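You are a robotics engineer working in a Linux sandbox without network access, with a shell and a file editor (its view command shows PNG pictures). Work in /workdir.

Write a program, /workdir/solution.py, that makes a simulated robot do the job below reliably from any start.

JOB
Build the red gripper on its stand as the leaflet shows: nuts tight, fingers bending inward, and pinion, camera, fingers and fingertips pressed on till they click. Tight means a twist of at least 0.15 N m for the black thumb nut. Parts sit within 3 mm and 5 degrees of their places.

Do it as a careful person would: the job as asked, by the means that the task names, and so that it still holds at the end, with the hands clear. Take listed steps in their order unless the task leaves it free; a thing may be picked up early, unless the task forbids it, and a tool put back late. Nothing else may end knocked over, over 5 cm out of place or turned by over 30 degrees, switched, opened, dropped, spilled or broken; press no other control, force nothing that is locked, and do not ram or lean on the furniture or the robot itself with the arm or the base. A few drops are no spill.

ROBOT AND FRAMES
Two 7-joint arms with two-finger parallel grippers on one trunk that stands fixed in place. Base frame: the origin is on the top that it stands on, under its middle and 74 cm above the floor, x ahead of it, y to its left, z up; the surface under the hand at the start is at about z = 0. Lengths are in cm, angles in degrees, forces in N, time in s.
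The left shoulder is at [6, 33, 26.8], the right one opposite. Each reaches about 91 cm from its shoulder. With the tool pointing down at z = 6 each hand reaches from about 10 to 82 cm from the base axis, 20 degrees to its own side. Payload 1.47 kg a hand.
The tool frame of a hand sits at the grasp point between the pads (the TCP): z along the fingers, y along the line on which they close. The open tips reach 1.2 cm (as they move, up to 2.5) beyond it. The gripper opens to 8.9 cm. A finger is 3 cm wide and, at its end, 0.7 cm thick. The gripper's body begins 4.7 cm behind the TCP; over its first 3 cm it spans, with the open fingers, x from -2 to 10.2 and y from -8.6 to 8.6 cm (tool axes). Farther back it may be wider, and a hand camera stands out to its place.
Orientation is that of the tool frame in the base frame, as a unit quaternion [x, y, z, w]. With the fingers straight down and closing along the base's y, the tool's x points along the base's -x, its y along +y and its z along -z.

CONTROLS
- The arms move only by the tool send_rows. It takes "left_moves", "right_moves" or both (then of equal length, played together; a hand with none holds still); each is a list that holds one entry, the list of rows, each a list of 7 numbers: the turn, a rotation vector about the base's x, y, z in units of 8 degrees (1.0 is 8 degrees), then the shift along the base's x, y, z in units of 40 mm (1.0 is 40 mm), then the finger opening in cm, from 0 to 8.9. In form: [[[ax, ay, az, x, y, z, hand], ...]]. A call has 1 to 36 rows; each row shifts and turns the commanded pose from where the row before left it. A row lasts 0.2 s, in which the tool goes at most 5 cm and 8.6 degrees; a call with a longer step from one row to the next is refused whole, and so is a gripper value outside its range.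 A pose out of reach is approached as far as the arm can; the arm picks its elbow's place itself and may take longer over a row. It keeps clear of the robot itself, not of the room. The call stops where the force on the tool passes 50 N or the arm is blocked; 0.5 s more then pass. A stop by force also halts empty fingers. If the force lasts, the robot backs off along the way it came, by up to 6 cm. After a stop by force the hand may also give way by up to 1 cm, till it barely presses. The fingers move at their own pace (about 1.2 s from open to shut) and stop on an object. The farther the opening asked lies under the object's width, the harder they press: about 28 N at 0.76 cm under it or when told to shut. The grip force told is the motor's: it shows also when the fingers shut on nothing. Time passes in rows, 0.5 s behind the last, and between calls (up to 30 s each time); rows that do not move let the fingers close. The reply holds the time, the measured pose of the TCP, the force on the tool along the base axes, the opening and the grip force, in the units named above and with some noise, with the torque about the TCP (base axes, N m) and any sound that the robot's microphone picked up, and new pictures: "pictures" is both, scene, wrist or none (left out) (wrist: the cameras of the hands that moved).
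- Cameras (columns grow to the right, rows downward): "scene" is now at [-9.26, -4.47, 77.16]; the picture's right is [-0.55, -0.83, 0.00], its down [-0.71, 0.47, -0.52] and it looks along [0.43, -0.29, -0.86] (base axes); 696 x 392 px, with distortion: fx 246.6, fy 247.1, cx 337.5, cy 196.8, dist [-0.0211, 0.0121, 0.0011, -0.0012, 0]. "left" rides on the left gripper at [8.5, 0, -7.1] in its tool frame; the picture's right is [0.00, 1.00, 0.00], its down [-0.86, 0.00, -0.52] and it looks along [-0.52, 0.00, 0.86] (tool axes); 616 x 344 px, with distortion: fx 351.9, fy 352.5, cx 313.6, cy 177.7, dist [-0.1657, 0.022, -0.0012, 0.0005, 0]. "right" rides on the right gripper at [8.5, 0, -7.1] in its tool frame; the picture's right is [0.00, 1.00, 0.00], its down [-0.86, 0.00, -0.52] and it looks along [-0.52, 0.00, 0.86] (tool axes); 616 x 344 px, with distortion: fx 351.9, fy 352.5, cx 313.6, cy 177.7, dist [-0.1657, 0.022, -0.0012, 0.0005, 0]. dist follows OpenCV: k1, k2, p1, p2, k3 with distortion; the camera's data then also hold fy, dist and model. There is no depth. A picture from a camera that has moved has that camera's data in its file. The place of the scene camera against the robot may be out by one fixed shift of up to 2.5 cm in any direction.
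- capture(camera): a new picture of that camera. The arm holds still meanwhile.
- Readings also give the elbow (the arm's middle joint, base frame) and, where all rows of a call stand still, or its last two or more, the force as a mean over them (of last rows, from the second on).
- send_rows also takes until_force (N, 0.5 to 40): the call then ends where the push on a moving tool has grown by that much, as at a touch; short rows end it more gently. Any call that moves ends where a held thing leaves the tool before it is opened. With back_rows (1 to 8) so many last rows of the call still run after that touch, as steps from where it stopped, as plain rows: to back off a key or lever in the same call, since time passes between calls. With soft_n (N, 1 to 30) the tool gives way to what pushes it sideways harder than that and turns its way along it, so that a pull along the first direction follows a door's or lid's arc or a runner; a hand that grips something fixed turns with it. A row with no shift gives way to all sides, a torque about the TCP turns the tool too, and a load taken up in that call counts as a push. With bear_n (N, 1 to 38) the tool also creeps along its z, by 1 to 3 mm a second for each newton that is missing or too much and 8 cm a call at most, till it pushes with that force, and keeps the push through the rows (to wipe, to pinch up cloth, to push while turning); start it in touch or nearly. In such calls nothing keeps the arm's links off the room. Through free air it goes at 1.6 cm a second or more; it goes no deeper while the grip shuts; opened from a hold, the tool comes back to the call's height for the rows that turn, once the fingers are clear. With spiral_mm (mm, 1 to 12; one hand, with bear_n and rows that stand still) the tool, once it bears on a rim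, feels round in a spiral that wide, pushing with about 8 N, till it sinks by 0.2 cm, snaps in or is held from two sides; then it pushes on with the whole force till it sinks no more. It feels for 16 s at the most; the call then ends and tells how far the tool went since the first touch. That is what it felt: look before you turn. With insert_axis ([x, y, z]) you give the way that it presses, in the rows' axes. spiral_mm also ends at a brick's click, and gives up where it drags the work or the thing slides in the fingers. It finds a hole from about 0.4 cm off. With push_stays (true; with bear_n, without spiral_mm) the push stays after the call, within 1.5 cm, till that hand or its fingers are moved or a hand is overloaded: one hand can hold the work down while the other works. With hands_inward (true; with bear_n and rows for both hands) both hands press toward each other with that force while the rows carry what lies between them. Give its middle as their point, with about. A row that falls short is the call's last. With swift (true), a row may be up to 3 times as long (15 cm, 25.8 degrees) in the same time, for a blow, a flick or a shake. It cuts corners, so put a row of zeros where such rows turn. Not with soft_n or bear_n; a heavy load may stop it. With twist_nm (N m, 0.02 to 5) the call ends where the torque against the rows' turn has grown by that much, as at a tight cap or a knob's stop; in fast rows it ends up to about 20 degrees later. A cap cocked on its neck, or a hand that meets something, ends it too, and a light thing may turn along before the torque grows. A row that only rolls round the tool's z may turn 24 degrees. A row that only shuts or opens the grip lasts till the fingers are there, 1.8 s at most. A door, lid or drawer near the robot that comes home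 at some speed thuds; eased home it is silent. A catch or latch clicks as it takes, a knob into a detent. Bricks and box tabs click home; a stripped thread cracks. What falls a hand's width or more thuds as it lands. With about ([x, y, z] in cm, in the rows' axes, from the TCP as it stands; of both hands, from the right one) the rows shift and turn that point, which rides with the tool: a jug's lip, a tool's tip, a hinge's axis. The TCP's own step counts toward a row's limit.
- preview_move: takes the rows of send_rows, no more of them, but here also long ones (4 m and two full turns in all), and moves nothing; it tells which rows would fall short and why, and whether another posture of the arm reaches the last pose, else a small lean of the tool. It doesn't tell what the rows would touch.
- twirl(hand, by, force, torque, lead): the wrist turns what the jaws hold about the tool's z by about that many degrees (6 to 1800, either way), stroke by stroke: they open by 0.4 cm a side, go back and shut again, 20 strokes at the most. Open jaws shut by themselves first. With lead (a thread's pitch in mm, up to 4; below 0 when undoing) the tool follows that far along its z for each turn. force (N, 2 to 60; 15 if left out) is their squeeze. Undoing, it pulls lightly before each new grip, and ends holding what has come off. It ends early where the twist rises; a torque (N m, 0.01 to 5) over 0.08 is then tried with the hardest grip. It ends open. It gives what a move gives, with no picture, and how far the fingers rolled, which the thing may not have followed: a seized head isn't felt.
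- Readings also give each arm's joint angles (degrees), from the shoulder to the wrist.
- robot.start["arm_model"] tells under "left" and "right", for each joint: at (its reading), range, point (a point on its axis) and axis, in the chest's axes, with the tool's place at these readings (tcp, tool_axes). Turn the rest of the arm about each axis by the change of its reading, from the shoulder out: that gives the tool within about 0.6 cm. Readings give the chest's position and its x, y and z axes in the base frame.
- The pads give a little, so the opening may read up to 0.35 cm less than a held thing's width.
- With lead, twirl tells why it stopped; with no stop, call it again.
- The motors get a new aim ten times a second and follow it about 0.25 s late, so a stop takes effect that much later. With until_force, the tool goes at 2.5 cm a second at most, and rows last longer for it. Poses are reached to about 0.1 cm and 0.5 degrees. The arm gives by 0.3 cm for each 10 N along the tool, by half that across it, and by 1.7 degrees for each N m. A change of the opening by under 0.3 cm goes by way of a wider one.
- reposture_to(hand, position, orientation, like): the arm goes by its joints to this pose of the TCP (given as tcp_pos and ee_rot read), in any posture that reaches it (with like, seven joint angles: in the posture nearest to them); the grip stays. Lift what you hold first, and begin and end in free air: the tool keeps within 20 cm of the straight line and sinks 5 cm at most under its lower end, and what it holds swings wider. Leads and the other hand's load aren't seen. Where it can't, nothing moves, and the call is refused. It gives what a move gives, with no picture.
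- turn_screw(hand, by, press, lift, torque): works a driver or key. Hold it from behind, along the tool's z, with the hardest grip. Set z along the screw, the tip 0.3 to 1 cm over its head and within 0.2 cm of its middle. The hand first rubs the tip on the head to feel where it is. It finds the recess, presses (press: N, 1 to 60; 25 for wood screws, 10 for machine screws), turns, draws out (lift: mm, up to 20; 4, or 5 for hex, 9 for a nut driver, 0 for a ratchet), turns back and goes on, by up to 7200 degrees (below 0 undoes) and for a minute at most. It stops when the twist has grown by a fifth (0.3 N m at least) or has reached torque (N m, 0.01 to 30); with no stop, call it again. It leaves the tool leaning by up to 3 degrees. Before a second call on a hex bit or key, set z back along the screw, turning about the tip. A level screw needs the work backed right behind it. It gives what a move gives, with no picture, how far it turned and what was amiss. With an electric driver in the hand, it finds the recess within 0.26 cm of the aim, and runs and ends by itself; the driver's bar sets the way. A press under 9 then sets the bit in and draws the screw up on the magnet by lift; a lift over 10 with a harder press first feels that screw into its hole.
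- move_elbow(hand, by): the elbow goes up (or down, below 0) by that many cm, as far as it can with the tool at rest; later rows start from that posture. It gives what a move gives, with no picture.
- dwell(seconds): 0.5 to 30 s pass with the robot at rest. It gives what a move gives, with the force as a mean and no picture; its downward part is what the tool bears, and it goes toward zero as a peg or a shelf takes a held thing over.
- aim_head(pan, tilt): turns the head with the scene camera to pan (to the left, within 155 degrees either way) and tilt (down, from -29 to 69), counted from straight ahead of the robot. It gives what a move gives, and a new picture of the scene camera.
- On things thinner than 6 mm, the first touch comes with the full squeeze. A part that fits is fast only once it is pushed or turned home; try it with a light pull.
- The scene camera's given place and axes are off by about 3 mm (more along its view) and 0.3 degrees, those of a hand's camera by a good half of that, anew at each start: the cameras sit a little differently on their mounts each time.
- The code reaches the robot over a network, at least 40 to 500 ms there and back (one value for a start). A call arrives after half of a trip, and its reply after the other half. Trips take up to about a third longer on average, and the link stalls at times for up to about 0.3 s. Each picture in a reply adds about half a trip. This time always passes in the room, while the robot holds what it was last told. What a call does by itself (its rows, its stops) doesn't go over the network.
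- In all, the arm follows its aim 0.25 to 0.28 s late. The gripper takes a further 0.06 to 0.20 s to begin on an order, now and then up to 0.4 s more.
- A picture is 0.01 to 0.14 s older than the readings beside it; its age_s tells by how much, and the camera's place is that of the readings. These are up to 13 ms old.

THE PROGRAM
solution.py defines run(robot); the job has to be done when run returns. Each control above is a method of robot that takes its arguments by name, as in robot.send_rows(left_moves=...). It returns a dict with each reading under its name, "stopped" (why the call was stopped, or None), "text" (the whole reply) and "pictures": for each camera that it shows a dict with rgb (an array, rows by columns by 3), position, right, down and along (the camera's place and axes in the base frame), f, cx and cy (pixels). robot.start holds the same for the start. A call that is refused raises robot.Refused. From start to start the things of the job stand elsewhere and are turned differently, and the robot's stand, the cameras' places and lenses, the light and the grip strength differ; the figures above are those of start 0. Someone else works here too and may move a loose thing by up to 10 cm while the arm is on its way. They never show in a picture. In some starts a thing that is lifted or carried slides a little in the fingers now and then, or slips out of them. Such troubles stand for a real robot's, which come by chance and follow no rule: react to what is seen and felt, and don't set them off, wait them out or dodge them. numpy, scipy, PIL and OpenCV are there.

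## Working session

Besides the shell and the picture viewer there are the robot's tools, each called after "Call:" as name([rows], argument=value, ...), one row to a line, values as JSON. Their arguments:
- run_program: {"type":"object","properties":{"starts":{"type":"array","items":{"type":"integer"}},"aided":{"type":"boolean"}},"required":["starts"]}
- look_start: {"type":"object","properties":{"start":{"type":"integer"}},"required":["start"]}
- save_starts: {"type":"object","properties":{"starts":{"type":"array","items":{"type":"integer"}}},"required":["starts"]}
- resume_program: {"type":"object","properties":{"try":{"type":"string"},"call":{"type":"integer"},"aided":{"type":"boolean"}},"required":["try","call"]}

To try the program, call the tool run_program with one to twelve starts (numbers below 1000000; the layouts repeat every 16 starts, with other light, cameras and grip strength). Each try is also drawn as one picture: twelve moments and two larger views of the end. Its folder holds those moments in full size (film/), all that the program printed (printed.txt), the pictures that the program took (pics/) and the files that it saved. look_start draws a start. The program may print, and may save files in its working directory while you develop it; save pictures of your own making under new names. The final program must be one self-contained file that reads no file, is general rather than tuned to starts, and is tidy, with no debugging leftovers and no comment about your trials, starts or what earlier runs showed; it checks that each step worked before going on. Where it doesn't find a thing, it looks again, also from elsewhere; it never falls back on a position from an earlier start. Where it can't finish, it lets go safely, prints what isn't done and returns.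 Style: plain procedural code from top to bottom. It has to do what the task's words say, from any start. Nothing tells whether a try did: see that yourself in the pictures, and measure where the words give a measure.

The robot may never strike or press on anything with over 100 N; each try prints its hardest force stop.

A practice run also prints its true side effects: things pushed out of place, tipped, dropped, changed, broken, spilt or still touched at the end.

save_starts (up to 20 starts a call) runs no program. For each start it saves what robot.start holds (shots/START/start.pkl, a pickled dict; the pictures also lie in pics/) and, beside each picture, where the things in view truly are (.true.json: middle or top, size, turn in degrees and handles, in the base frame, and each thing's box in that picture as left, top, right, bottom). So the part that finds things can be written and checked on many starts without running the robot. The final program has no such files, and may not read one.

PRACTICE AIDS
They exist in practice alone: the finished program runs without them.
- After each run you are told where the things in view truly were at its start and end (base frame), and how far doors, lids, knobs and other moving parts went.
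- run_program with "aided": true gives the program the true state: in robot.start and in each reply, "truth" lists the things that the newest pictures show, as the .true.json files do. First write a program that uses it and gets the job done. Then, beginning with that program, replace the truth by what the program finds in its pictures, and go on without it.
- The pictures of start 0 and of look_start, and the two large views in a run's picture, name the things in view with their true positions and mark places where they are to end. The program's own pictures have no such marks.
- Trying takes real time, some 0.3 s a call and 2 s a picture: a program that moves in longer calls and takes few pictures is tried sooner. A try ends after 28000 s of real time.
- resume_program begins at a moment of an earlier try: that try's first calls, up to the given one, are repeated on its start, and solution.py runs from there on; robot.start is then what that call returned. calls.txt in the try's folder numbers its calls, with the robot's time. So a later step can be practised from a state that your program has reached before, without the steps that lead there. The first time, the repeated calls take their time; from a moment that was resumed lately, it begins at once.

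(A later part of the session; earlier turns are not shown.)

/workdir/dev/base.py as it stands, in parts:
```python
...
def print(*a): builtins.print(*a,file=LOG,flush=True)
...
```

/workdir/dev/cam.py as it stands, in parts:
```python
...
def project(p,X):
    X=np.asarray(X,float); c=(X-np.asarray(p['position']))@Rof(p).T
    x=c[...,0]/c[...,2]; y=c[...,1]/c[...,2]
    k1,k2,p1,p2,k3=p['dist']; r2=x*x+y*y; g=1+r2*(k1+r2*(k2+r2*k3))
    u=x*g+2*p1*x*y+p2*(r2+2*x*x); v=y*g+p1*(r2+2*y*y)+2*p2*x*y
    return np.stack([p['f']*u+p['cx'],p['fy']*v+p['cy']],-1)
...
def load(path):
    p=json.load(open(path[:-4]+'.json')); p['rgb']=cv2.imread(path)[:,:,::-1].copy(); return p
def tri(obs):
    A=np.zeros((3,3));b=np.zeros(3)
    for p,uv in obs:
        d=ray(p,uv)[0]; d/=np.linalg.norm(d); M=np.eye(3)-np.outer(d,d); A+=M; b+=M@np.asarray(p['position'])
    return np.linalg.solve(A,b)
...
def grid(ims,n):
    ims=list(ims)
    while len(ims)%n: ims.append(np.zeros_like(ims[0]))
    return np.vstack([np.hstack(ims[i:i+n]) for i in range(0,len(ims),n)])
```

Call:
run_program(starts=[1])

```text
start 1: the program ran to its end; ended at 114 s after 80 calls; force stops 0; side effects: none; picture: runs/007_start1/film.png
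truly, at the start (base frame, cm): servo motor middle [19.5, -12.6, 2.5], turned 179.0 degrees; spacer sleeve middle [7.4, 20.4, 1.1], turned 151.0 degrees; spacer sleeve middle [12.1, 18.1, 1.1], turned -71.0 degrees; spacer sleeve middle [30.7, 26.1, 1.1], turned -50.0 degrees; guide deck middle [38.4, 31.5, 0.8], turned -80.0 degrees; slotted cover middle [32.1, -3.8, 0.7], turned 179.0 degrees; toothed slider middle [24.4, 29.9, 1.6], turned 94.0 degrees; toothed slider middle [28.6, -22.1, 1.6], turned 70.0 degrees; black thumb nut middle [12.5, 23.5, 1.0], turned -150.0 degrees; black thumb nut middle [28.0, -16.0, 1.0], turned 85.0 degrees; black thumb nut middle [19.1, 6.0, 1.0], turned -164.0 degrees; black thumb nut middle [23.5, -27.6, 1.0], turned -173.0 degrees; brass pinion middle [39.1, 16.6, 0.5], turned 148.0 degrees; gripper finger middle [11.9, 6.8, 2.9], turned -147.0 degrees; rubber fingertip middle [16.7, 13.5, 1.0], turned -179.0 degrees; gripper finger middle [38.7, -17.1, 2.9], turned -127.0 degrees
truly, at the end (base frame, cm): servo motor middle [19.5, -12.6, 2.5], turned 179.0 degrees; motor driver middle [20.9, 35.7, 1.6], turned -88.0 degrees; spacer sleeve middle [7.4, 20.4, 1.1], turned 151.0 degrees; spacer sleeve middle [12.1, 18.1, 1.1], turned -71.0 degrees; spacer sleeve middle [30.7, 26.1, 1.1], turned -50.0 degrees; guide deck middle [38.4, 31.5, 0.8], turned -80.0 degrees; slotted cover middle [32.1, -3.8, 0.7], turned 179.0 degrees; toothed slider middle [24.4, 29.9, 1.6], turned 94.0 degrees; toothed slider middle [28.6, -22.1, 1.6], turned 70.0 degrees; black thumb nut middle [12.5, 23.5, 1.0], turned -150.0 degrees; black thumb nut middle [28.0, -16.0, 1.0], turned 85.0 degrees; black thumb nut middle [19.1, 6.0, 1.0],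 turned -164.0 degrees; black thumb nut middle [23.5, -27.6, 1.0], turned -173.0 degrees; brass pinion middle [39.1, 16.6, 0.5], turned 148.0 degrees; gripper finger middle [11.9, 6.8, 2.9], turned -147.0 degrees; rubber fingertip middle [16.7, 13.5, 1.0], turned -179.0 degrees
```

```bash
cd /workdir; grep -v -E "^(left_|chest|head|right_elbow|right_joint|time)" runs/007*/log.txt | cut -c1-900 | sed -n '1,200p' | sed 's/\] \[[-0-9. ]*\] t/] t/' | cut -c1-600
```

```text
go left [15 60 40] err [ 0.02 -0.25 -0.17] 0.11 [-57.8, -36.2, -8.4, 120.3, -5.0, 95.5, 114.9] t 2.8
go right [ 30 -10  30] err [-0.02 -0.09  0.27] 0.2 [41.1, -29.0, 2.1, 131.8, 1.1, 77.1, -137.3] t 4.4
rep right [30 -5 25] err [ 0.03  0.04 -0.05] 0.2 [50.4, -20.1, -0.9, 133.4, -0.3, 66.8, 49.8] t 8.8 None
rep right [23.77 -0.   27.9 ] err [-0.02  0.02 -0.05] 0.28 [52.4, -5.4, -4.1, 115.2, 20.6, 90.3, 44.7] t 10.3 None
rep right [29.1  -0.   41.18] err [-0.04  0.02 -0.04] 0.36 [35.0, 17.7, -0.7, 73.9, 36.8, 130.3, 47.7] t 12.1 None
rep right [29.91 12.94 30.21] err [-0.01 -0.05  0.01] 0.23 [45.8, 6.5, 0.6, 103.7, 39.9, 76.7, 74.2] t 14.1 None
rep right [ 30 -20  30] err [-0.03 -0.03 -0.04] 0.3 [28.9, -41.2, -0.4, 140.1, -0.1, 81.2, -61.5] t 17.7 None
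[30.          1.53174593 30.61602776]
go right [ 30 -12  22] err [0.19 0.31 0.11] 0.51 [32.4, -28.9, 8.2, 144.8, 4.1, 64.1, -52.1] t 18.9
rep left [30 25 35] err [-0.03  0.07  0.05] 0.16 [17.5, -43.8, 0.5, 133.1, 0.3, 90.7, 108.1] t 22.0 None
go left [30.    1.53 30.62] err [ 0.09 -0.12  0.14] 0.22 [44.3, -39.1, -8.1, 155.6, 66.0, 43.3, 82.9] t 24.3
go right [ 30 -12  22] err [-0.15 -0.16 -0.11] 0.43 [14.4, -32.5, 23.6, 145.6, 13.7, 65.5, 29.0] t 42.1
go right [ 30 -12  22] err [-0.11  0.01  0.07] 0.36 [24.1, -31.0, 15.4, 145.8, 8.6, 64.3, -11.6] t 44.1
go left [30 25 35] err [-0.15  0.21 -0.37] 0.2 [17.5, -44.2, 0.4, 134.0, 0.2, 90.3, 108.0] t 47.2
refused [ 9.4 25.9 26.1] it found no way there; nothing moved
rep left [15 60 40] err [0.   0.   0.02] 0.26 [-70.9, -35.0, -0.4, 119.7, -0.3, 95.3, 109.0] t 50.1 None
rep right [ 36 -32  15] err [-0.02  0.    0.01] 0.2 [3.1, -28.0, -1.2, 156.8, -0.8, 51.3, -87.6] t 52.4 None
go right [ 36. -32.   6.] err [0.09 0.09 0.  ] 0.28 [3.6, -12.4, -1.6, 162.5, -1.0, 30.1, -87.3] t 53.6
dwell [36.03, -31.91, 5.99] [0.707, 0.708, -0.001, 0.001] [-0.4, -0.5, -0.5] 54.7
dwell [36.02, -31.91, 5.99] [0.707, 0.708, -0.002, 0.001] [0.4, 0.4, 0.4] 55.8
dwell [36.03, -31.91, 5.99] [0.707, 0.708, -0.002, 0.001] [0.5, -0.3, 0.4] 56.9
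go right [ 36. -32.   6.] err [ 0.03 -0.06  0.01] 0.48 [3.6, -12.7, -2.1, 162.8, -0.3, 29.9, -87.9] t 57.7
go right [ 36. -32.   6.] err [-0.1   0.05 -0.01] 0.6 [3.8, -13.2, -2.1, 163.5, -0.3, 29.3, -88.2] t 58.5
go right [ 36. -32.   6.] err [ 0.02 -0.08  0.  ] 0.24 [3.4, -12.6, -1.7, 162.8, -1.1, 29.9, -87.4] t 59.4
zero [36.02, -32.07, 6.01] [0.707, 0.708, -0.001, 0.001] 60.2
zero [36.02, -32.07, 6.01] [0.707, 0.708, -0.001, 0.001] 61.0
zero [36.02, -32.07, 6.01] [0.707, 0.708, -0.001, 0.001] 61.8
step 0.01 [36.02, -32.07, 6.01] [0.707, 0.708, -0.001, 0.001] 62.7
step 0.02 [36.02, -32.07, 6.01] [0.707, 0.708, -0.001, 0.001] 63.5
step 0.05 [36.13, -32.03, 5.98] [0.707, 0.708, -0.001, 0.001] 64.3
step -0.05 [36.02, -32.05, 6.09] [0.707, 0.708, -0.001, 0.001] 65.1
step -0.02 [36.02, -32.16, 6.05] [0.707, 0.708, -0.002, 0.0] 66.0
go right [ 36.  -32.    3.3] err [0.18 0.15 0.04] 0.24 [3.8, -6.2, -1.7, 163.0, -0.9, 23.2, -87.3] t 66.8
STOP stopped in row 18 (right hand): the force on the tool changed by as much as was asked; the commanded pose now lies on the row's line, as far along as the tool got
right_tcp_pos: [36.06, -31.97, 2.53]
right_ee_rot: [0.707, 0.708, -0.001, 0.001]
right_wrist_force: [0.0, -0.6, 0.4]
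right_torque: [0.0, -0.01, -0.01]
right_gripper_width: 2.01
right_grasp_force: 0.6
right joints allow a turn about the tool's z of: [270.0, -90.0]
stopped in row 18 (right hand): the force on the tool changed by as much as was asked; the commanded pose now lies on the row's line, as far along as the tool got
touch 2 2.01 [36.06, -31.97, 2.53] [0.0, 0.6, 0.3] 73.9
more [36.07, -31.97, 2.53] [-1.8, -0.7, 5.0] 75.3
zero [36.08, -31.97, 2.53] [-1.3, -0.1, 4.9] 76.5
go right [ 36 -32   5] err [-0.21  0.03 -0.26] 0.23 [3.7, -10.3, -1.8, 163.7, -1.1, 26.6, -87.3] t 77.3
go right [ 36.  -32.    3.3] err [ 0.01  0.01 -0.03] 0.52 [3.9, -6.4, -2.2, 163.5, 0.2, 22.9, -88.1] t 78.8
STOP stopped in row 21 (right hand): the force on the tool changed by as much as was asked; the commanded pose now lies on the row's line, as far along as the tool got
right_tcp_pos: [36.3, -32.02, 2.44]
right_ee_rot: [0.709, 0.705, 0.001, -0.002]
right_wrist_force: [-0.7, -0.2, 0.3]
right_torque: [0.02, -0.06, -0.01]
right_gripper_width: 0.01
right_grasp_force: 19.7
right joints allow a turn about the tool's z of: [260.0, -90.0]
stopped in row 21 (right hand): the force on the tool changed by as much as was asked; the commanded pose now lies on the row's line, as far along as the tool got
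touch 0 0.01 [36.27, -31.9, 2.46] [-0.1, 1.2, -0.1] 86.5
more [36.28, -31.9, 2.45] [-2.4, 0.3, 5.6] 87.9
zero [36.28, -31.9, 2.45] [-2.2, 0.3, 6.1] 89.1
go right [ 36 -32   5] err [ 0.1   0.1  -0.21] 0.18 [4.0, -9.9, -2.1, 163.1, -0.4, 26.7, -87.9] t 89.9
go right [ 36.  -32.    3.3] err [-0.15 -0.13 -0.11] 0.27 [3.7, -6.4, -2.1, 163.7, -1.0, 22.8, -87.6] t 91.3
STOP stopped in row 23 (right hand): the force on the tool changed by as much as was asked; the commanded pose now lies on the row's line, as far along as the tool got
right_tcp_pos: [35.79, -32.22, 2.3]
right_ee_rot: [0.707, 0.707, -0.001, 0.0]
right_wrist_force: [-0.1, -0.1, -0.1]
right_torque: [0.04, -0.03, -0.03]
right_gripper_width: 4.99
right_grasp_force: 0.0
right joints allow a turn about the tool's z of: [270.0, -90.0]
stopped in row 23 (right hand): the force on the tool changed by as much as was asked; the commanded pose now lies on the row's line, as far along as the tool got
touch 5 4.99 [35.89, -32.12, 2.29] [-0.6, 0.4, 0.9] 99.4
more [35.93, -32.13, 2.27] [-1.5, -0.1, 5.7] 100.8
zero [35.93, -32.13, 2.27] [-1.4, 0.6, 5.4] 102.0
go right [ 36 -32   5] err [ 0.1  -0.11 -0.07] 0.23 [3.7, -10.2, -2.2, 163.0, -1.2, 27.2, -87.4] t 102.8
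go right [ 36. -32.   2.] err [ 0.06  0.27 -0.02] 0.55 [4.2, -3.1, -1.9, 163.6, -0.7, 19.2, -86.5] t 104.2
STOP stopped in row 15 (right hand): the force on the tool changed by as much as was asked; the commanded pose now lies on the row's line, as far along as the tool got
right_tcp_pos: [35.85, -31.84, 1.25]
right_ee_rot: [0.71, 0.704, 0.001, 0.002]
right_wrist_force: [-0.6, -0.8, 0.7]
right_torque: [0.01, 0.01, -0.03]
right_gripper_width: 8.87
right_grasp_force: 0.1
right joints allow a turn about the tool's z of: [260.0, -80.0]
stopped in row 15 (right hand): the force on the tool changed by as much as was asked; the commanded pose now lies on the row's line, as far along as the tool got
touch 8.9 8.87 [35.85, -31.84, 1.25] [-0.5, 0.8, 1.7] 110.7
more [35.87, -31.87, 1.22] [-0.4, 2.8, 6.0] 112.1
zero [35.87, -31.87, 1.22] [-1.6, 3.6, 4.9] 113.3
go right [ 36 -32   5] err [-0.1   0.02 -0.03] 0.0 [4.0, -10.6, -2.2, 163.4, -0.9, 27.1, -87.3] t 114.3
{'stopped': None, 'text': 'right hand would fall short: row 1, 2, 3 (row 1: joint 4 at its end (1 is at the shoulder); short by 9.7 cm and 0.0 degrees; no clear posture reaches the last pose from here; it does with the tool turned by [0.0, 30.0, 0.0] degrees about the base axes)', 'right hand would fall short': 'row 1, 2, 3 (row 1: joint 4 at its end (1 is at the shoulder); short by 9.7 cm and 0.0 degrees; no clear posture reaches the last pose from here; it does with the tool turned by [0.0, 30.0, 0.0] degrees about the base axes)', 'pictures': {}}
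```

```bash
cd /workdir; python3 - <<'E'
import sys; sys.path.insert(0,'dev')
from cam import *
P=pickle.load(open('runs/007_start1/pics.pkl','rb'))
print([p['tag'] for p in P])
g=lambda im:(255*(im/255.)**0.7).astype(np.uint8)
cv2.imwrite('v/a.png',grid([g(p['rgb'][::-1,::-1,::-1]) for p in P if p['tag'] in('post','base')],2))
cv2.imwrite('v/b.png',grid([g(p['rgb'][::-1,::-1,::-1])[:,60:560] for p in P if p['tag'][:4] in('grip','side')]+[g(p['rgb'][::-1,::-1,::-1])[:,60:560] for p in P if p['tag'] in('own5','own2','own0')],3))
E
```

```text
['post', 'post', 'post', 'base', 'grip8.9', 'own8.9', 'grip5', 'own5', 'grip2', 'own2', 'grip0', 'own0', 'side2', 'side2', 'post']
```

View /workdir/v/a.png

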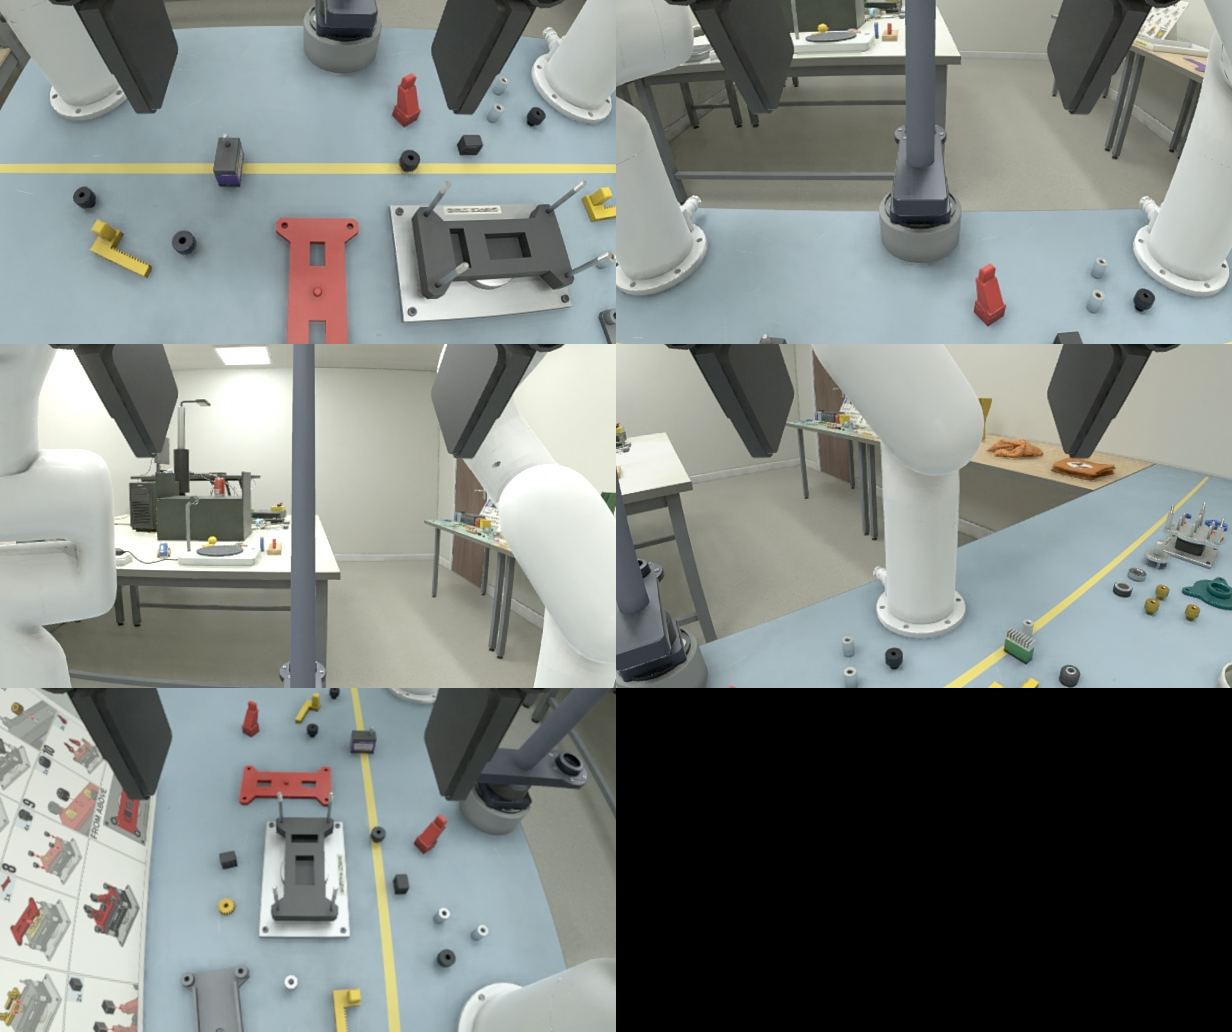

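View /workdir/v/b.png

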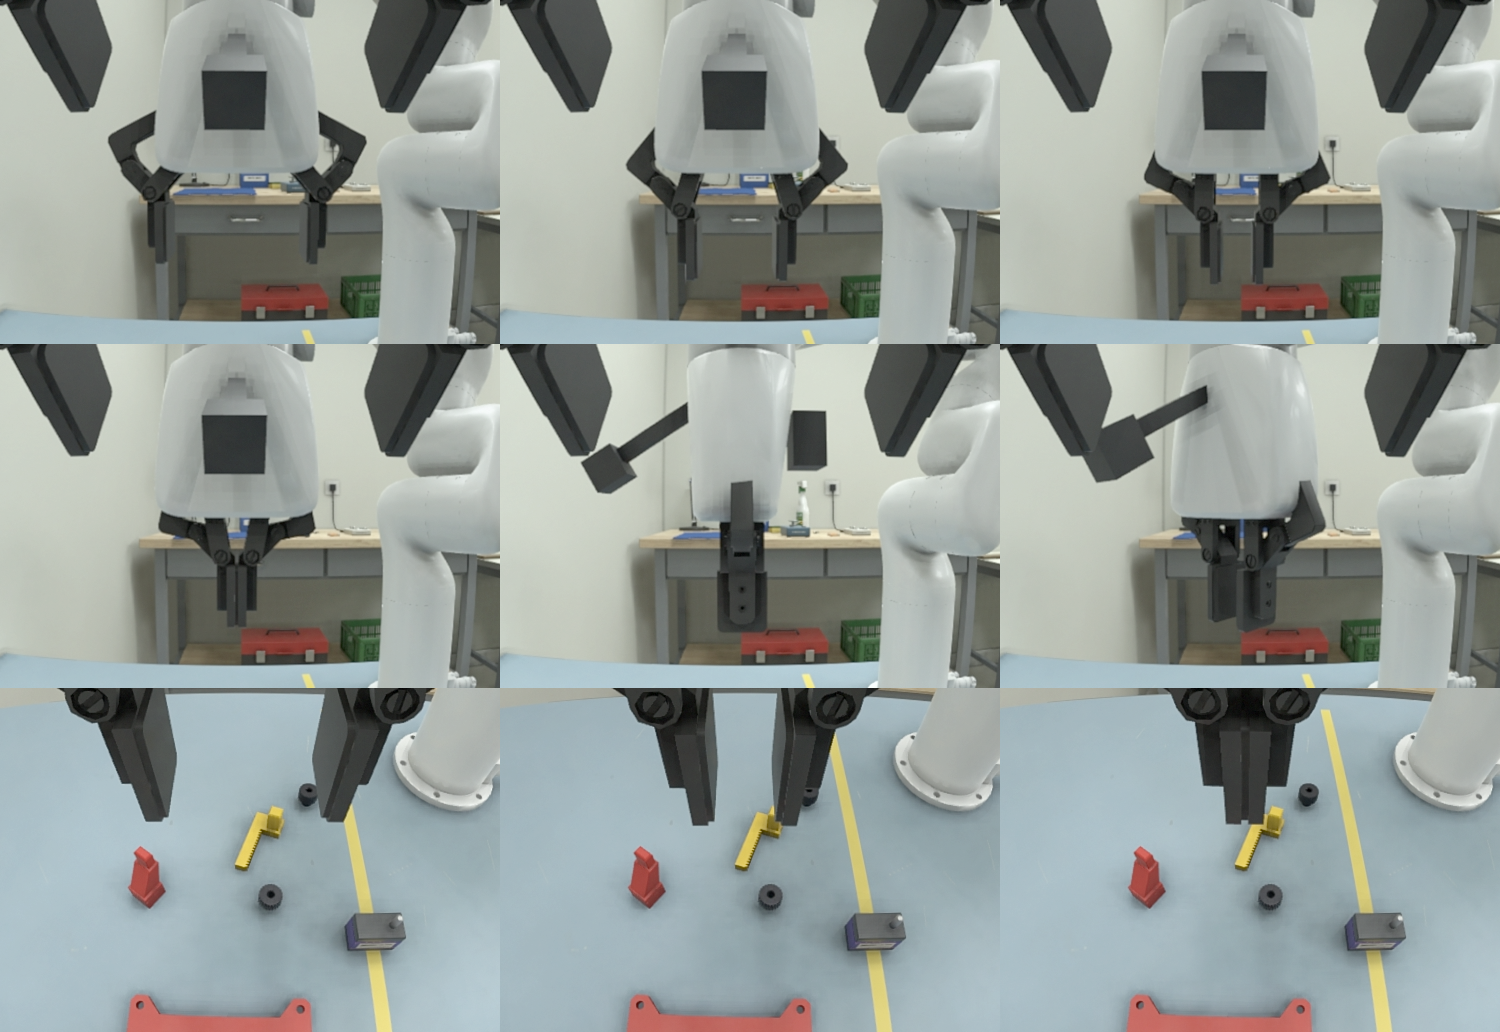

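```bash
cd /workdir
cat >> dev/cam.py <<'E'
def rect(p,O,ex,ey,xr,yr,s=50,gamma=0.7,step=1.0):
    X,Y=np.meshgrid(np.arange(xr[0],xr[1],1/s),np.arange(yr[1],yr[0],-1/s))
    uv=project(p,np.array(O)+X[...,None]*np.array(ex)+Y[...,None]*np.array(ey)).astype(np.float32)
    im=cv2.remap(p['rgb'][:,:,::-1],uv[...,0],uv[...,1],cv2.INTER_CUBIC); im=(255*(im/255.)**gamma).astype(np.uint8)
    ov=im.copy()
    for x in np.arange(np.ceil(xr[0]/step)*step,xr[1],step):
        c=int(round((x-xr[0])*s)); cv2.line(ov,(c,0),(c,9999),(0,0,255) if abs(x)<1e-6 else (0,255,255),1); cv2.putText(im,f'{x:g}',(c+2,10),0,.35,(255,0,0),1)
    for y in np.arange(np.ceil(yr[0]/step)*step,yr[1],step):
        c=int(round((yr[1]-y)*s)); cv2.line(ov,(0,c),(9999,c),(0,0,255) if abs(y)<1e-6 else (0,255,255),1); cv2.putText(im,f'{y:g}',(2,c-2),0,.35,(255,0,0),1)
    return cv2.addWeighted(im,.75,ov,.25,0)
E
python3 - <<'E'
import sys; sys.path.insert(0,'dev')
from cam import *
from scipy.spatial.transform import Rotation as Rot
P=pickle.load(open('runs/007_start1/pics.pkl','rb'))
ims=[]
for i in (4,6,8,12):
    p=P[i]; t=np.array(p['other']['right_tcp_pos']); R=Rot.from_quat(p['other']['right_ee_rot']).as_matrix()
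    if i<12: ims.append(rect(p,t+R[:,0]*1.0,R[:,1],-R[:,2],(-10,10),(-3.5,16),s=30))
    else: ims.append(rect(p,t,R[:,0],-R[:,2],(-8,12),(-3.5,16),s=30))
cv2.imwrite('v/a.png',grid(ims,2))
p=P[14]; q=P[1]
ims=[rect(P[1],[0,0,0],[0,1,0],[0,0,1],(-12,12),(-3,25),s=20,step=2),rect(P[14],[0,0,0],[-1,0,0],[0,0,1],(-8,16),(-3,25),s=20,step=2),rect(P[3],[6,33,0],[.64,.77,0],[0,0,1],(-12,12),(-3,25),s=20,step=2)]
cv2.imwrite('v/b.png',grid(ims,3))
E
```

```text
(no output)
```

View /workdir/v/a.png

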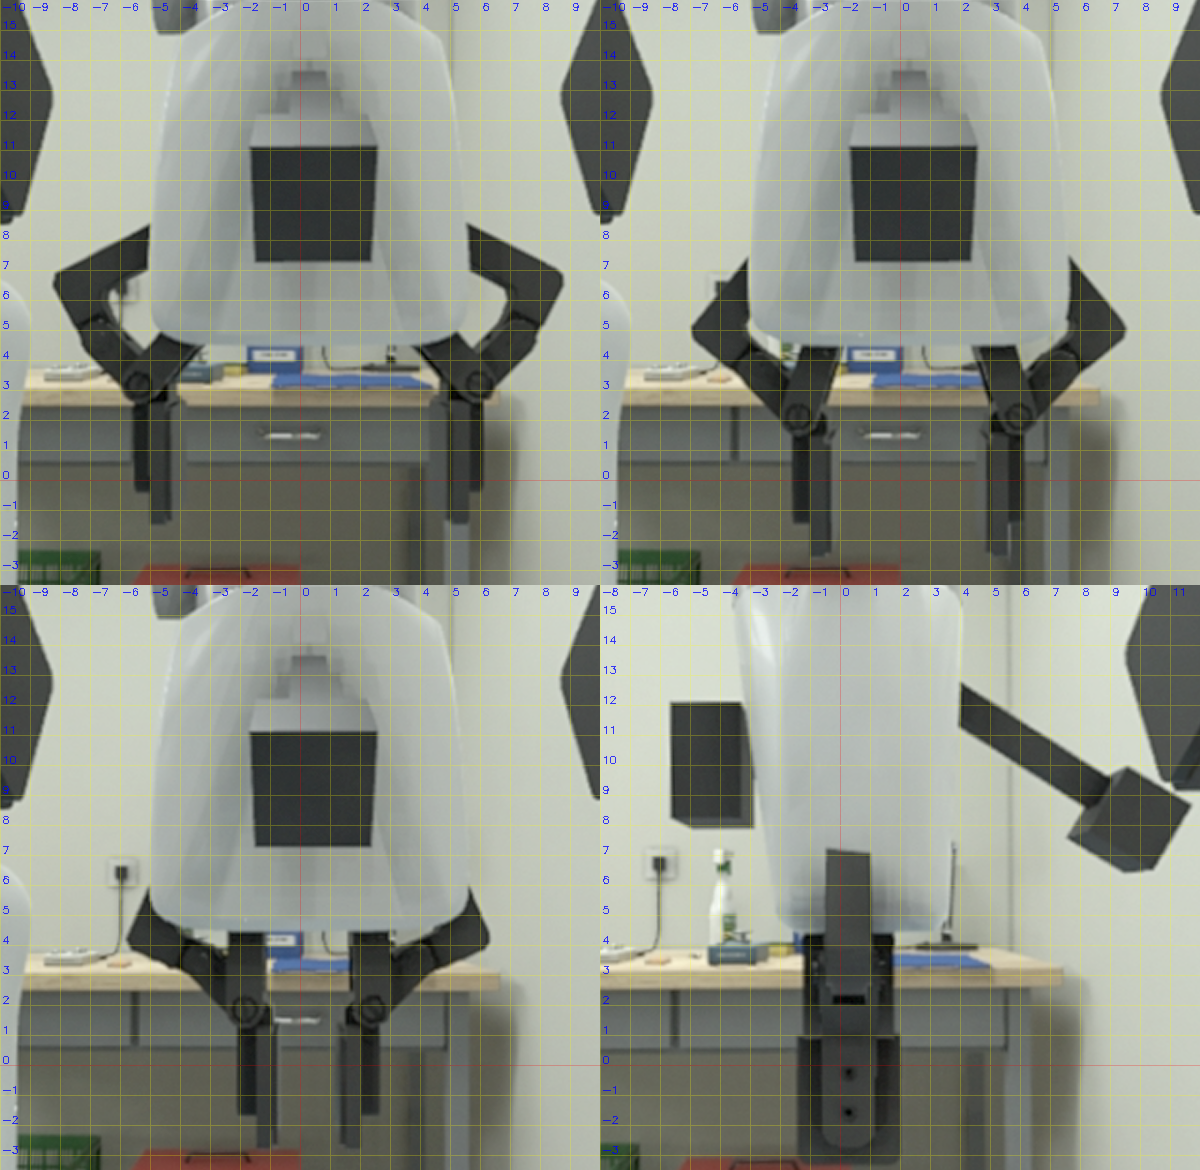

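View /workdir/v/b.png

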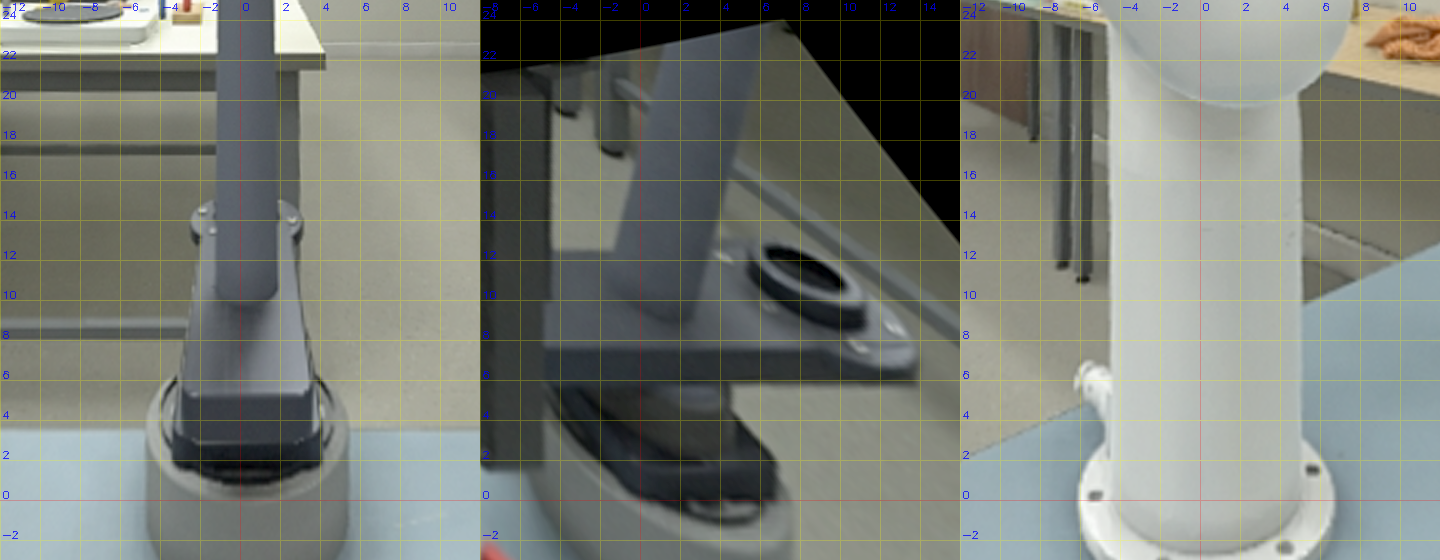

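```bash
cd /workdir
python3 - <<'E'
import sys; sys.path.insert(0,'dev')
from cam import *
import glob
F=sorted(glob.glob('runs/005_start1/pics/*right.png'))[14:]
S=[load(f) for f in F]
def un(k,u,v): return (615-(100+u/1.8),343-(60+v/1.8))
pts={'pocket BL':[(298,253),(1035-738,227),(302,751-511)],'pocket BR':[(415,253),(1152-738,227),(417,751-511)],'pocket FL':[(298,317),(1030-738,288),(298,798-511)],'pocket FR':[(415,318),(1153-738,288),(421,798-511)],
'p2 BL':[(467,236),(1202-738,213),(468,739-511)],'p2 FR':[(504,334),(1248-738,303),(517,811-511)],
'studBL':[(158,200),(920-738,79),(205,585-511)],'studBR':[(623,202),(1328-738,78),(574,586-511)],'studFL':[(163,429),(880-738,266),(155,704-511)],'studFR':[(616,429),(1376-738,267),(636,703-511)],
'plateFL':[(179,403),(886-738,428),(135,955-511)],'plateFR':[(587,405),(1354-738,427),(643,955-511)]}
for k,v in pts.items(): print(k,np.round(tri([(S[i],un(i,*v[i])) for i in range(3)]),2))
P=pickle.load(open('runs/006_start1/pics.pkl','rb'))
def ax(y): y=np.radians(y); return np.array([np.cos(y),np.sin(y),0]),np.array([-np.sin(y),np.cos(y),0])
Z=[0,0,1]
a=rect(P[14],[32.1,-3.8,.6],*ax(179),(-7.5,7.5),(-4.4,4.4),s=50)
b=rect(P[22],[38.4,31.5,1.6],*ax(-80),(-7.5,7.5),(-4.4,4.4),s=50)
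c=rect(S[0],[29.6,12.6,4.2],*ax(-90),(-7.5,7.5),(-4.4,4.4),s=50)
d=rect(P[4],[28.6,-22.1,.9],*ax(70),(-3.75,3.75),(-2.2,2.2),s=100,step=.5)
cv2.imwrite('v/a.png',grid([a,b,c,d],2))
E
```

```text
pocket BL [30.13 15.06  3.61]
pocket BR [30.13 10.87  3.6 ]
pocket FL [27.81 15.06  3.66]
pocket FR [27.79 10.89  3.68]
p2 BL [30.73  8.98  3.59]
p2 FR [27.19  7.69  3.69]
studBL [32.15 18.17  9.37]
studBR [32.13  5.69  9.38]
studFL [25.87 18.17  9.54]
studFR [25.82  5.73  9.56]
plateFL [23.48 20.39  0.71]
plateFR [23.4   3.47  0.7 ]
```

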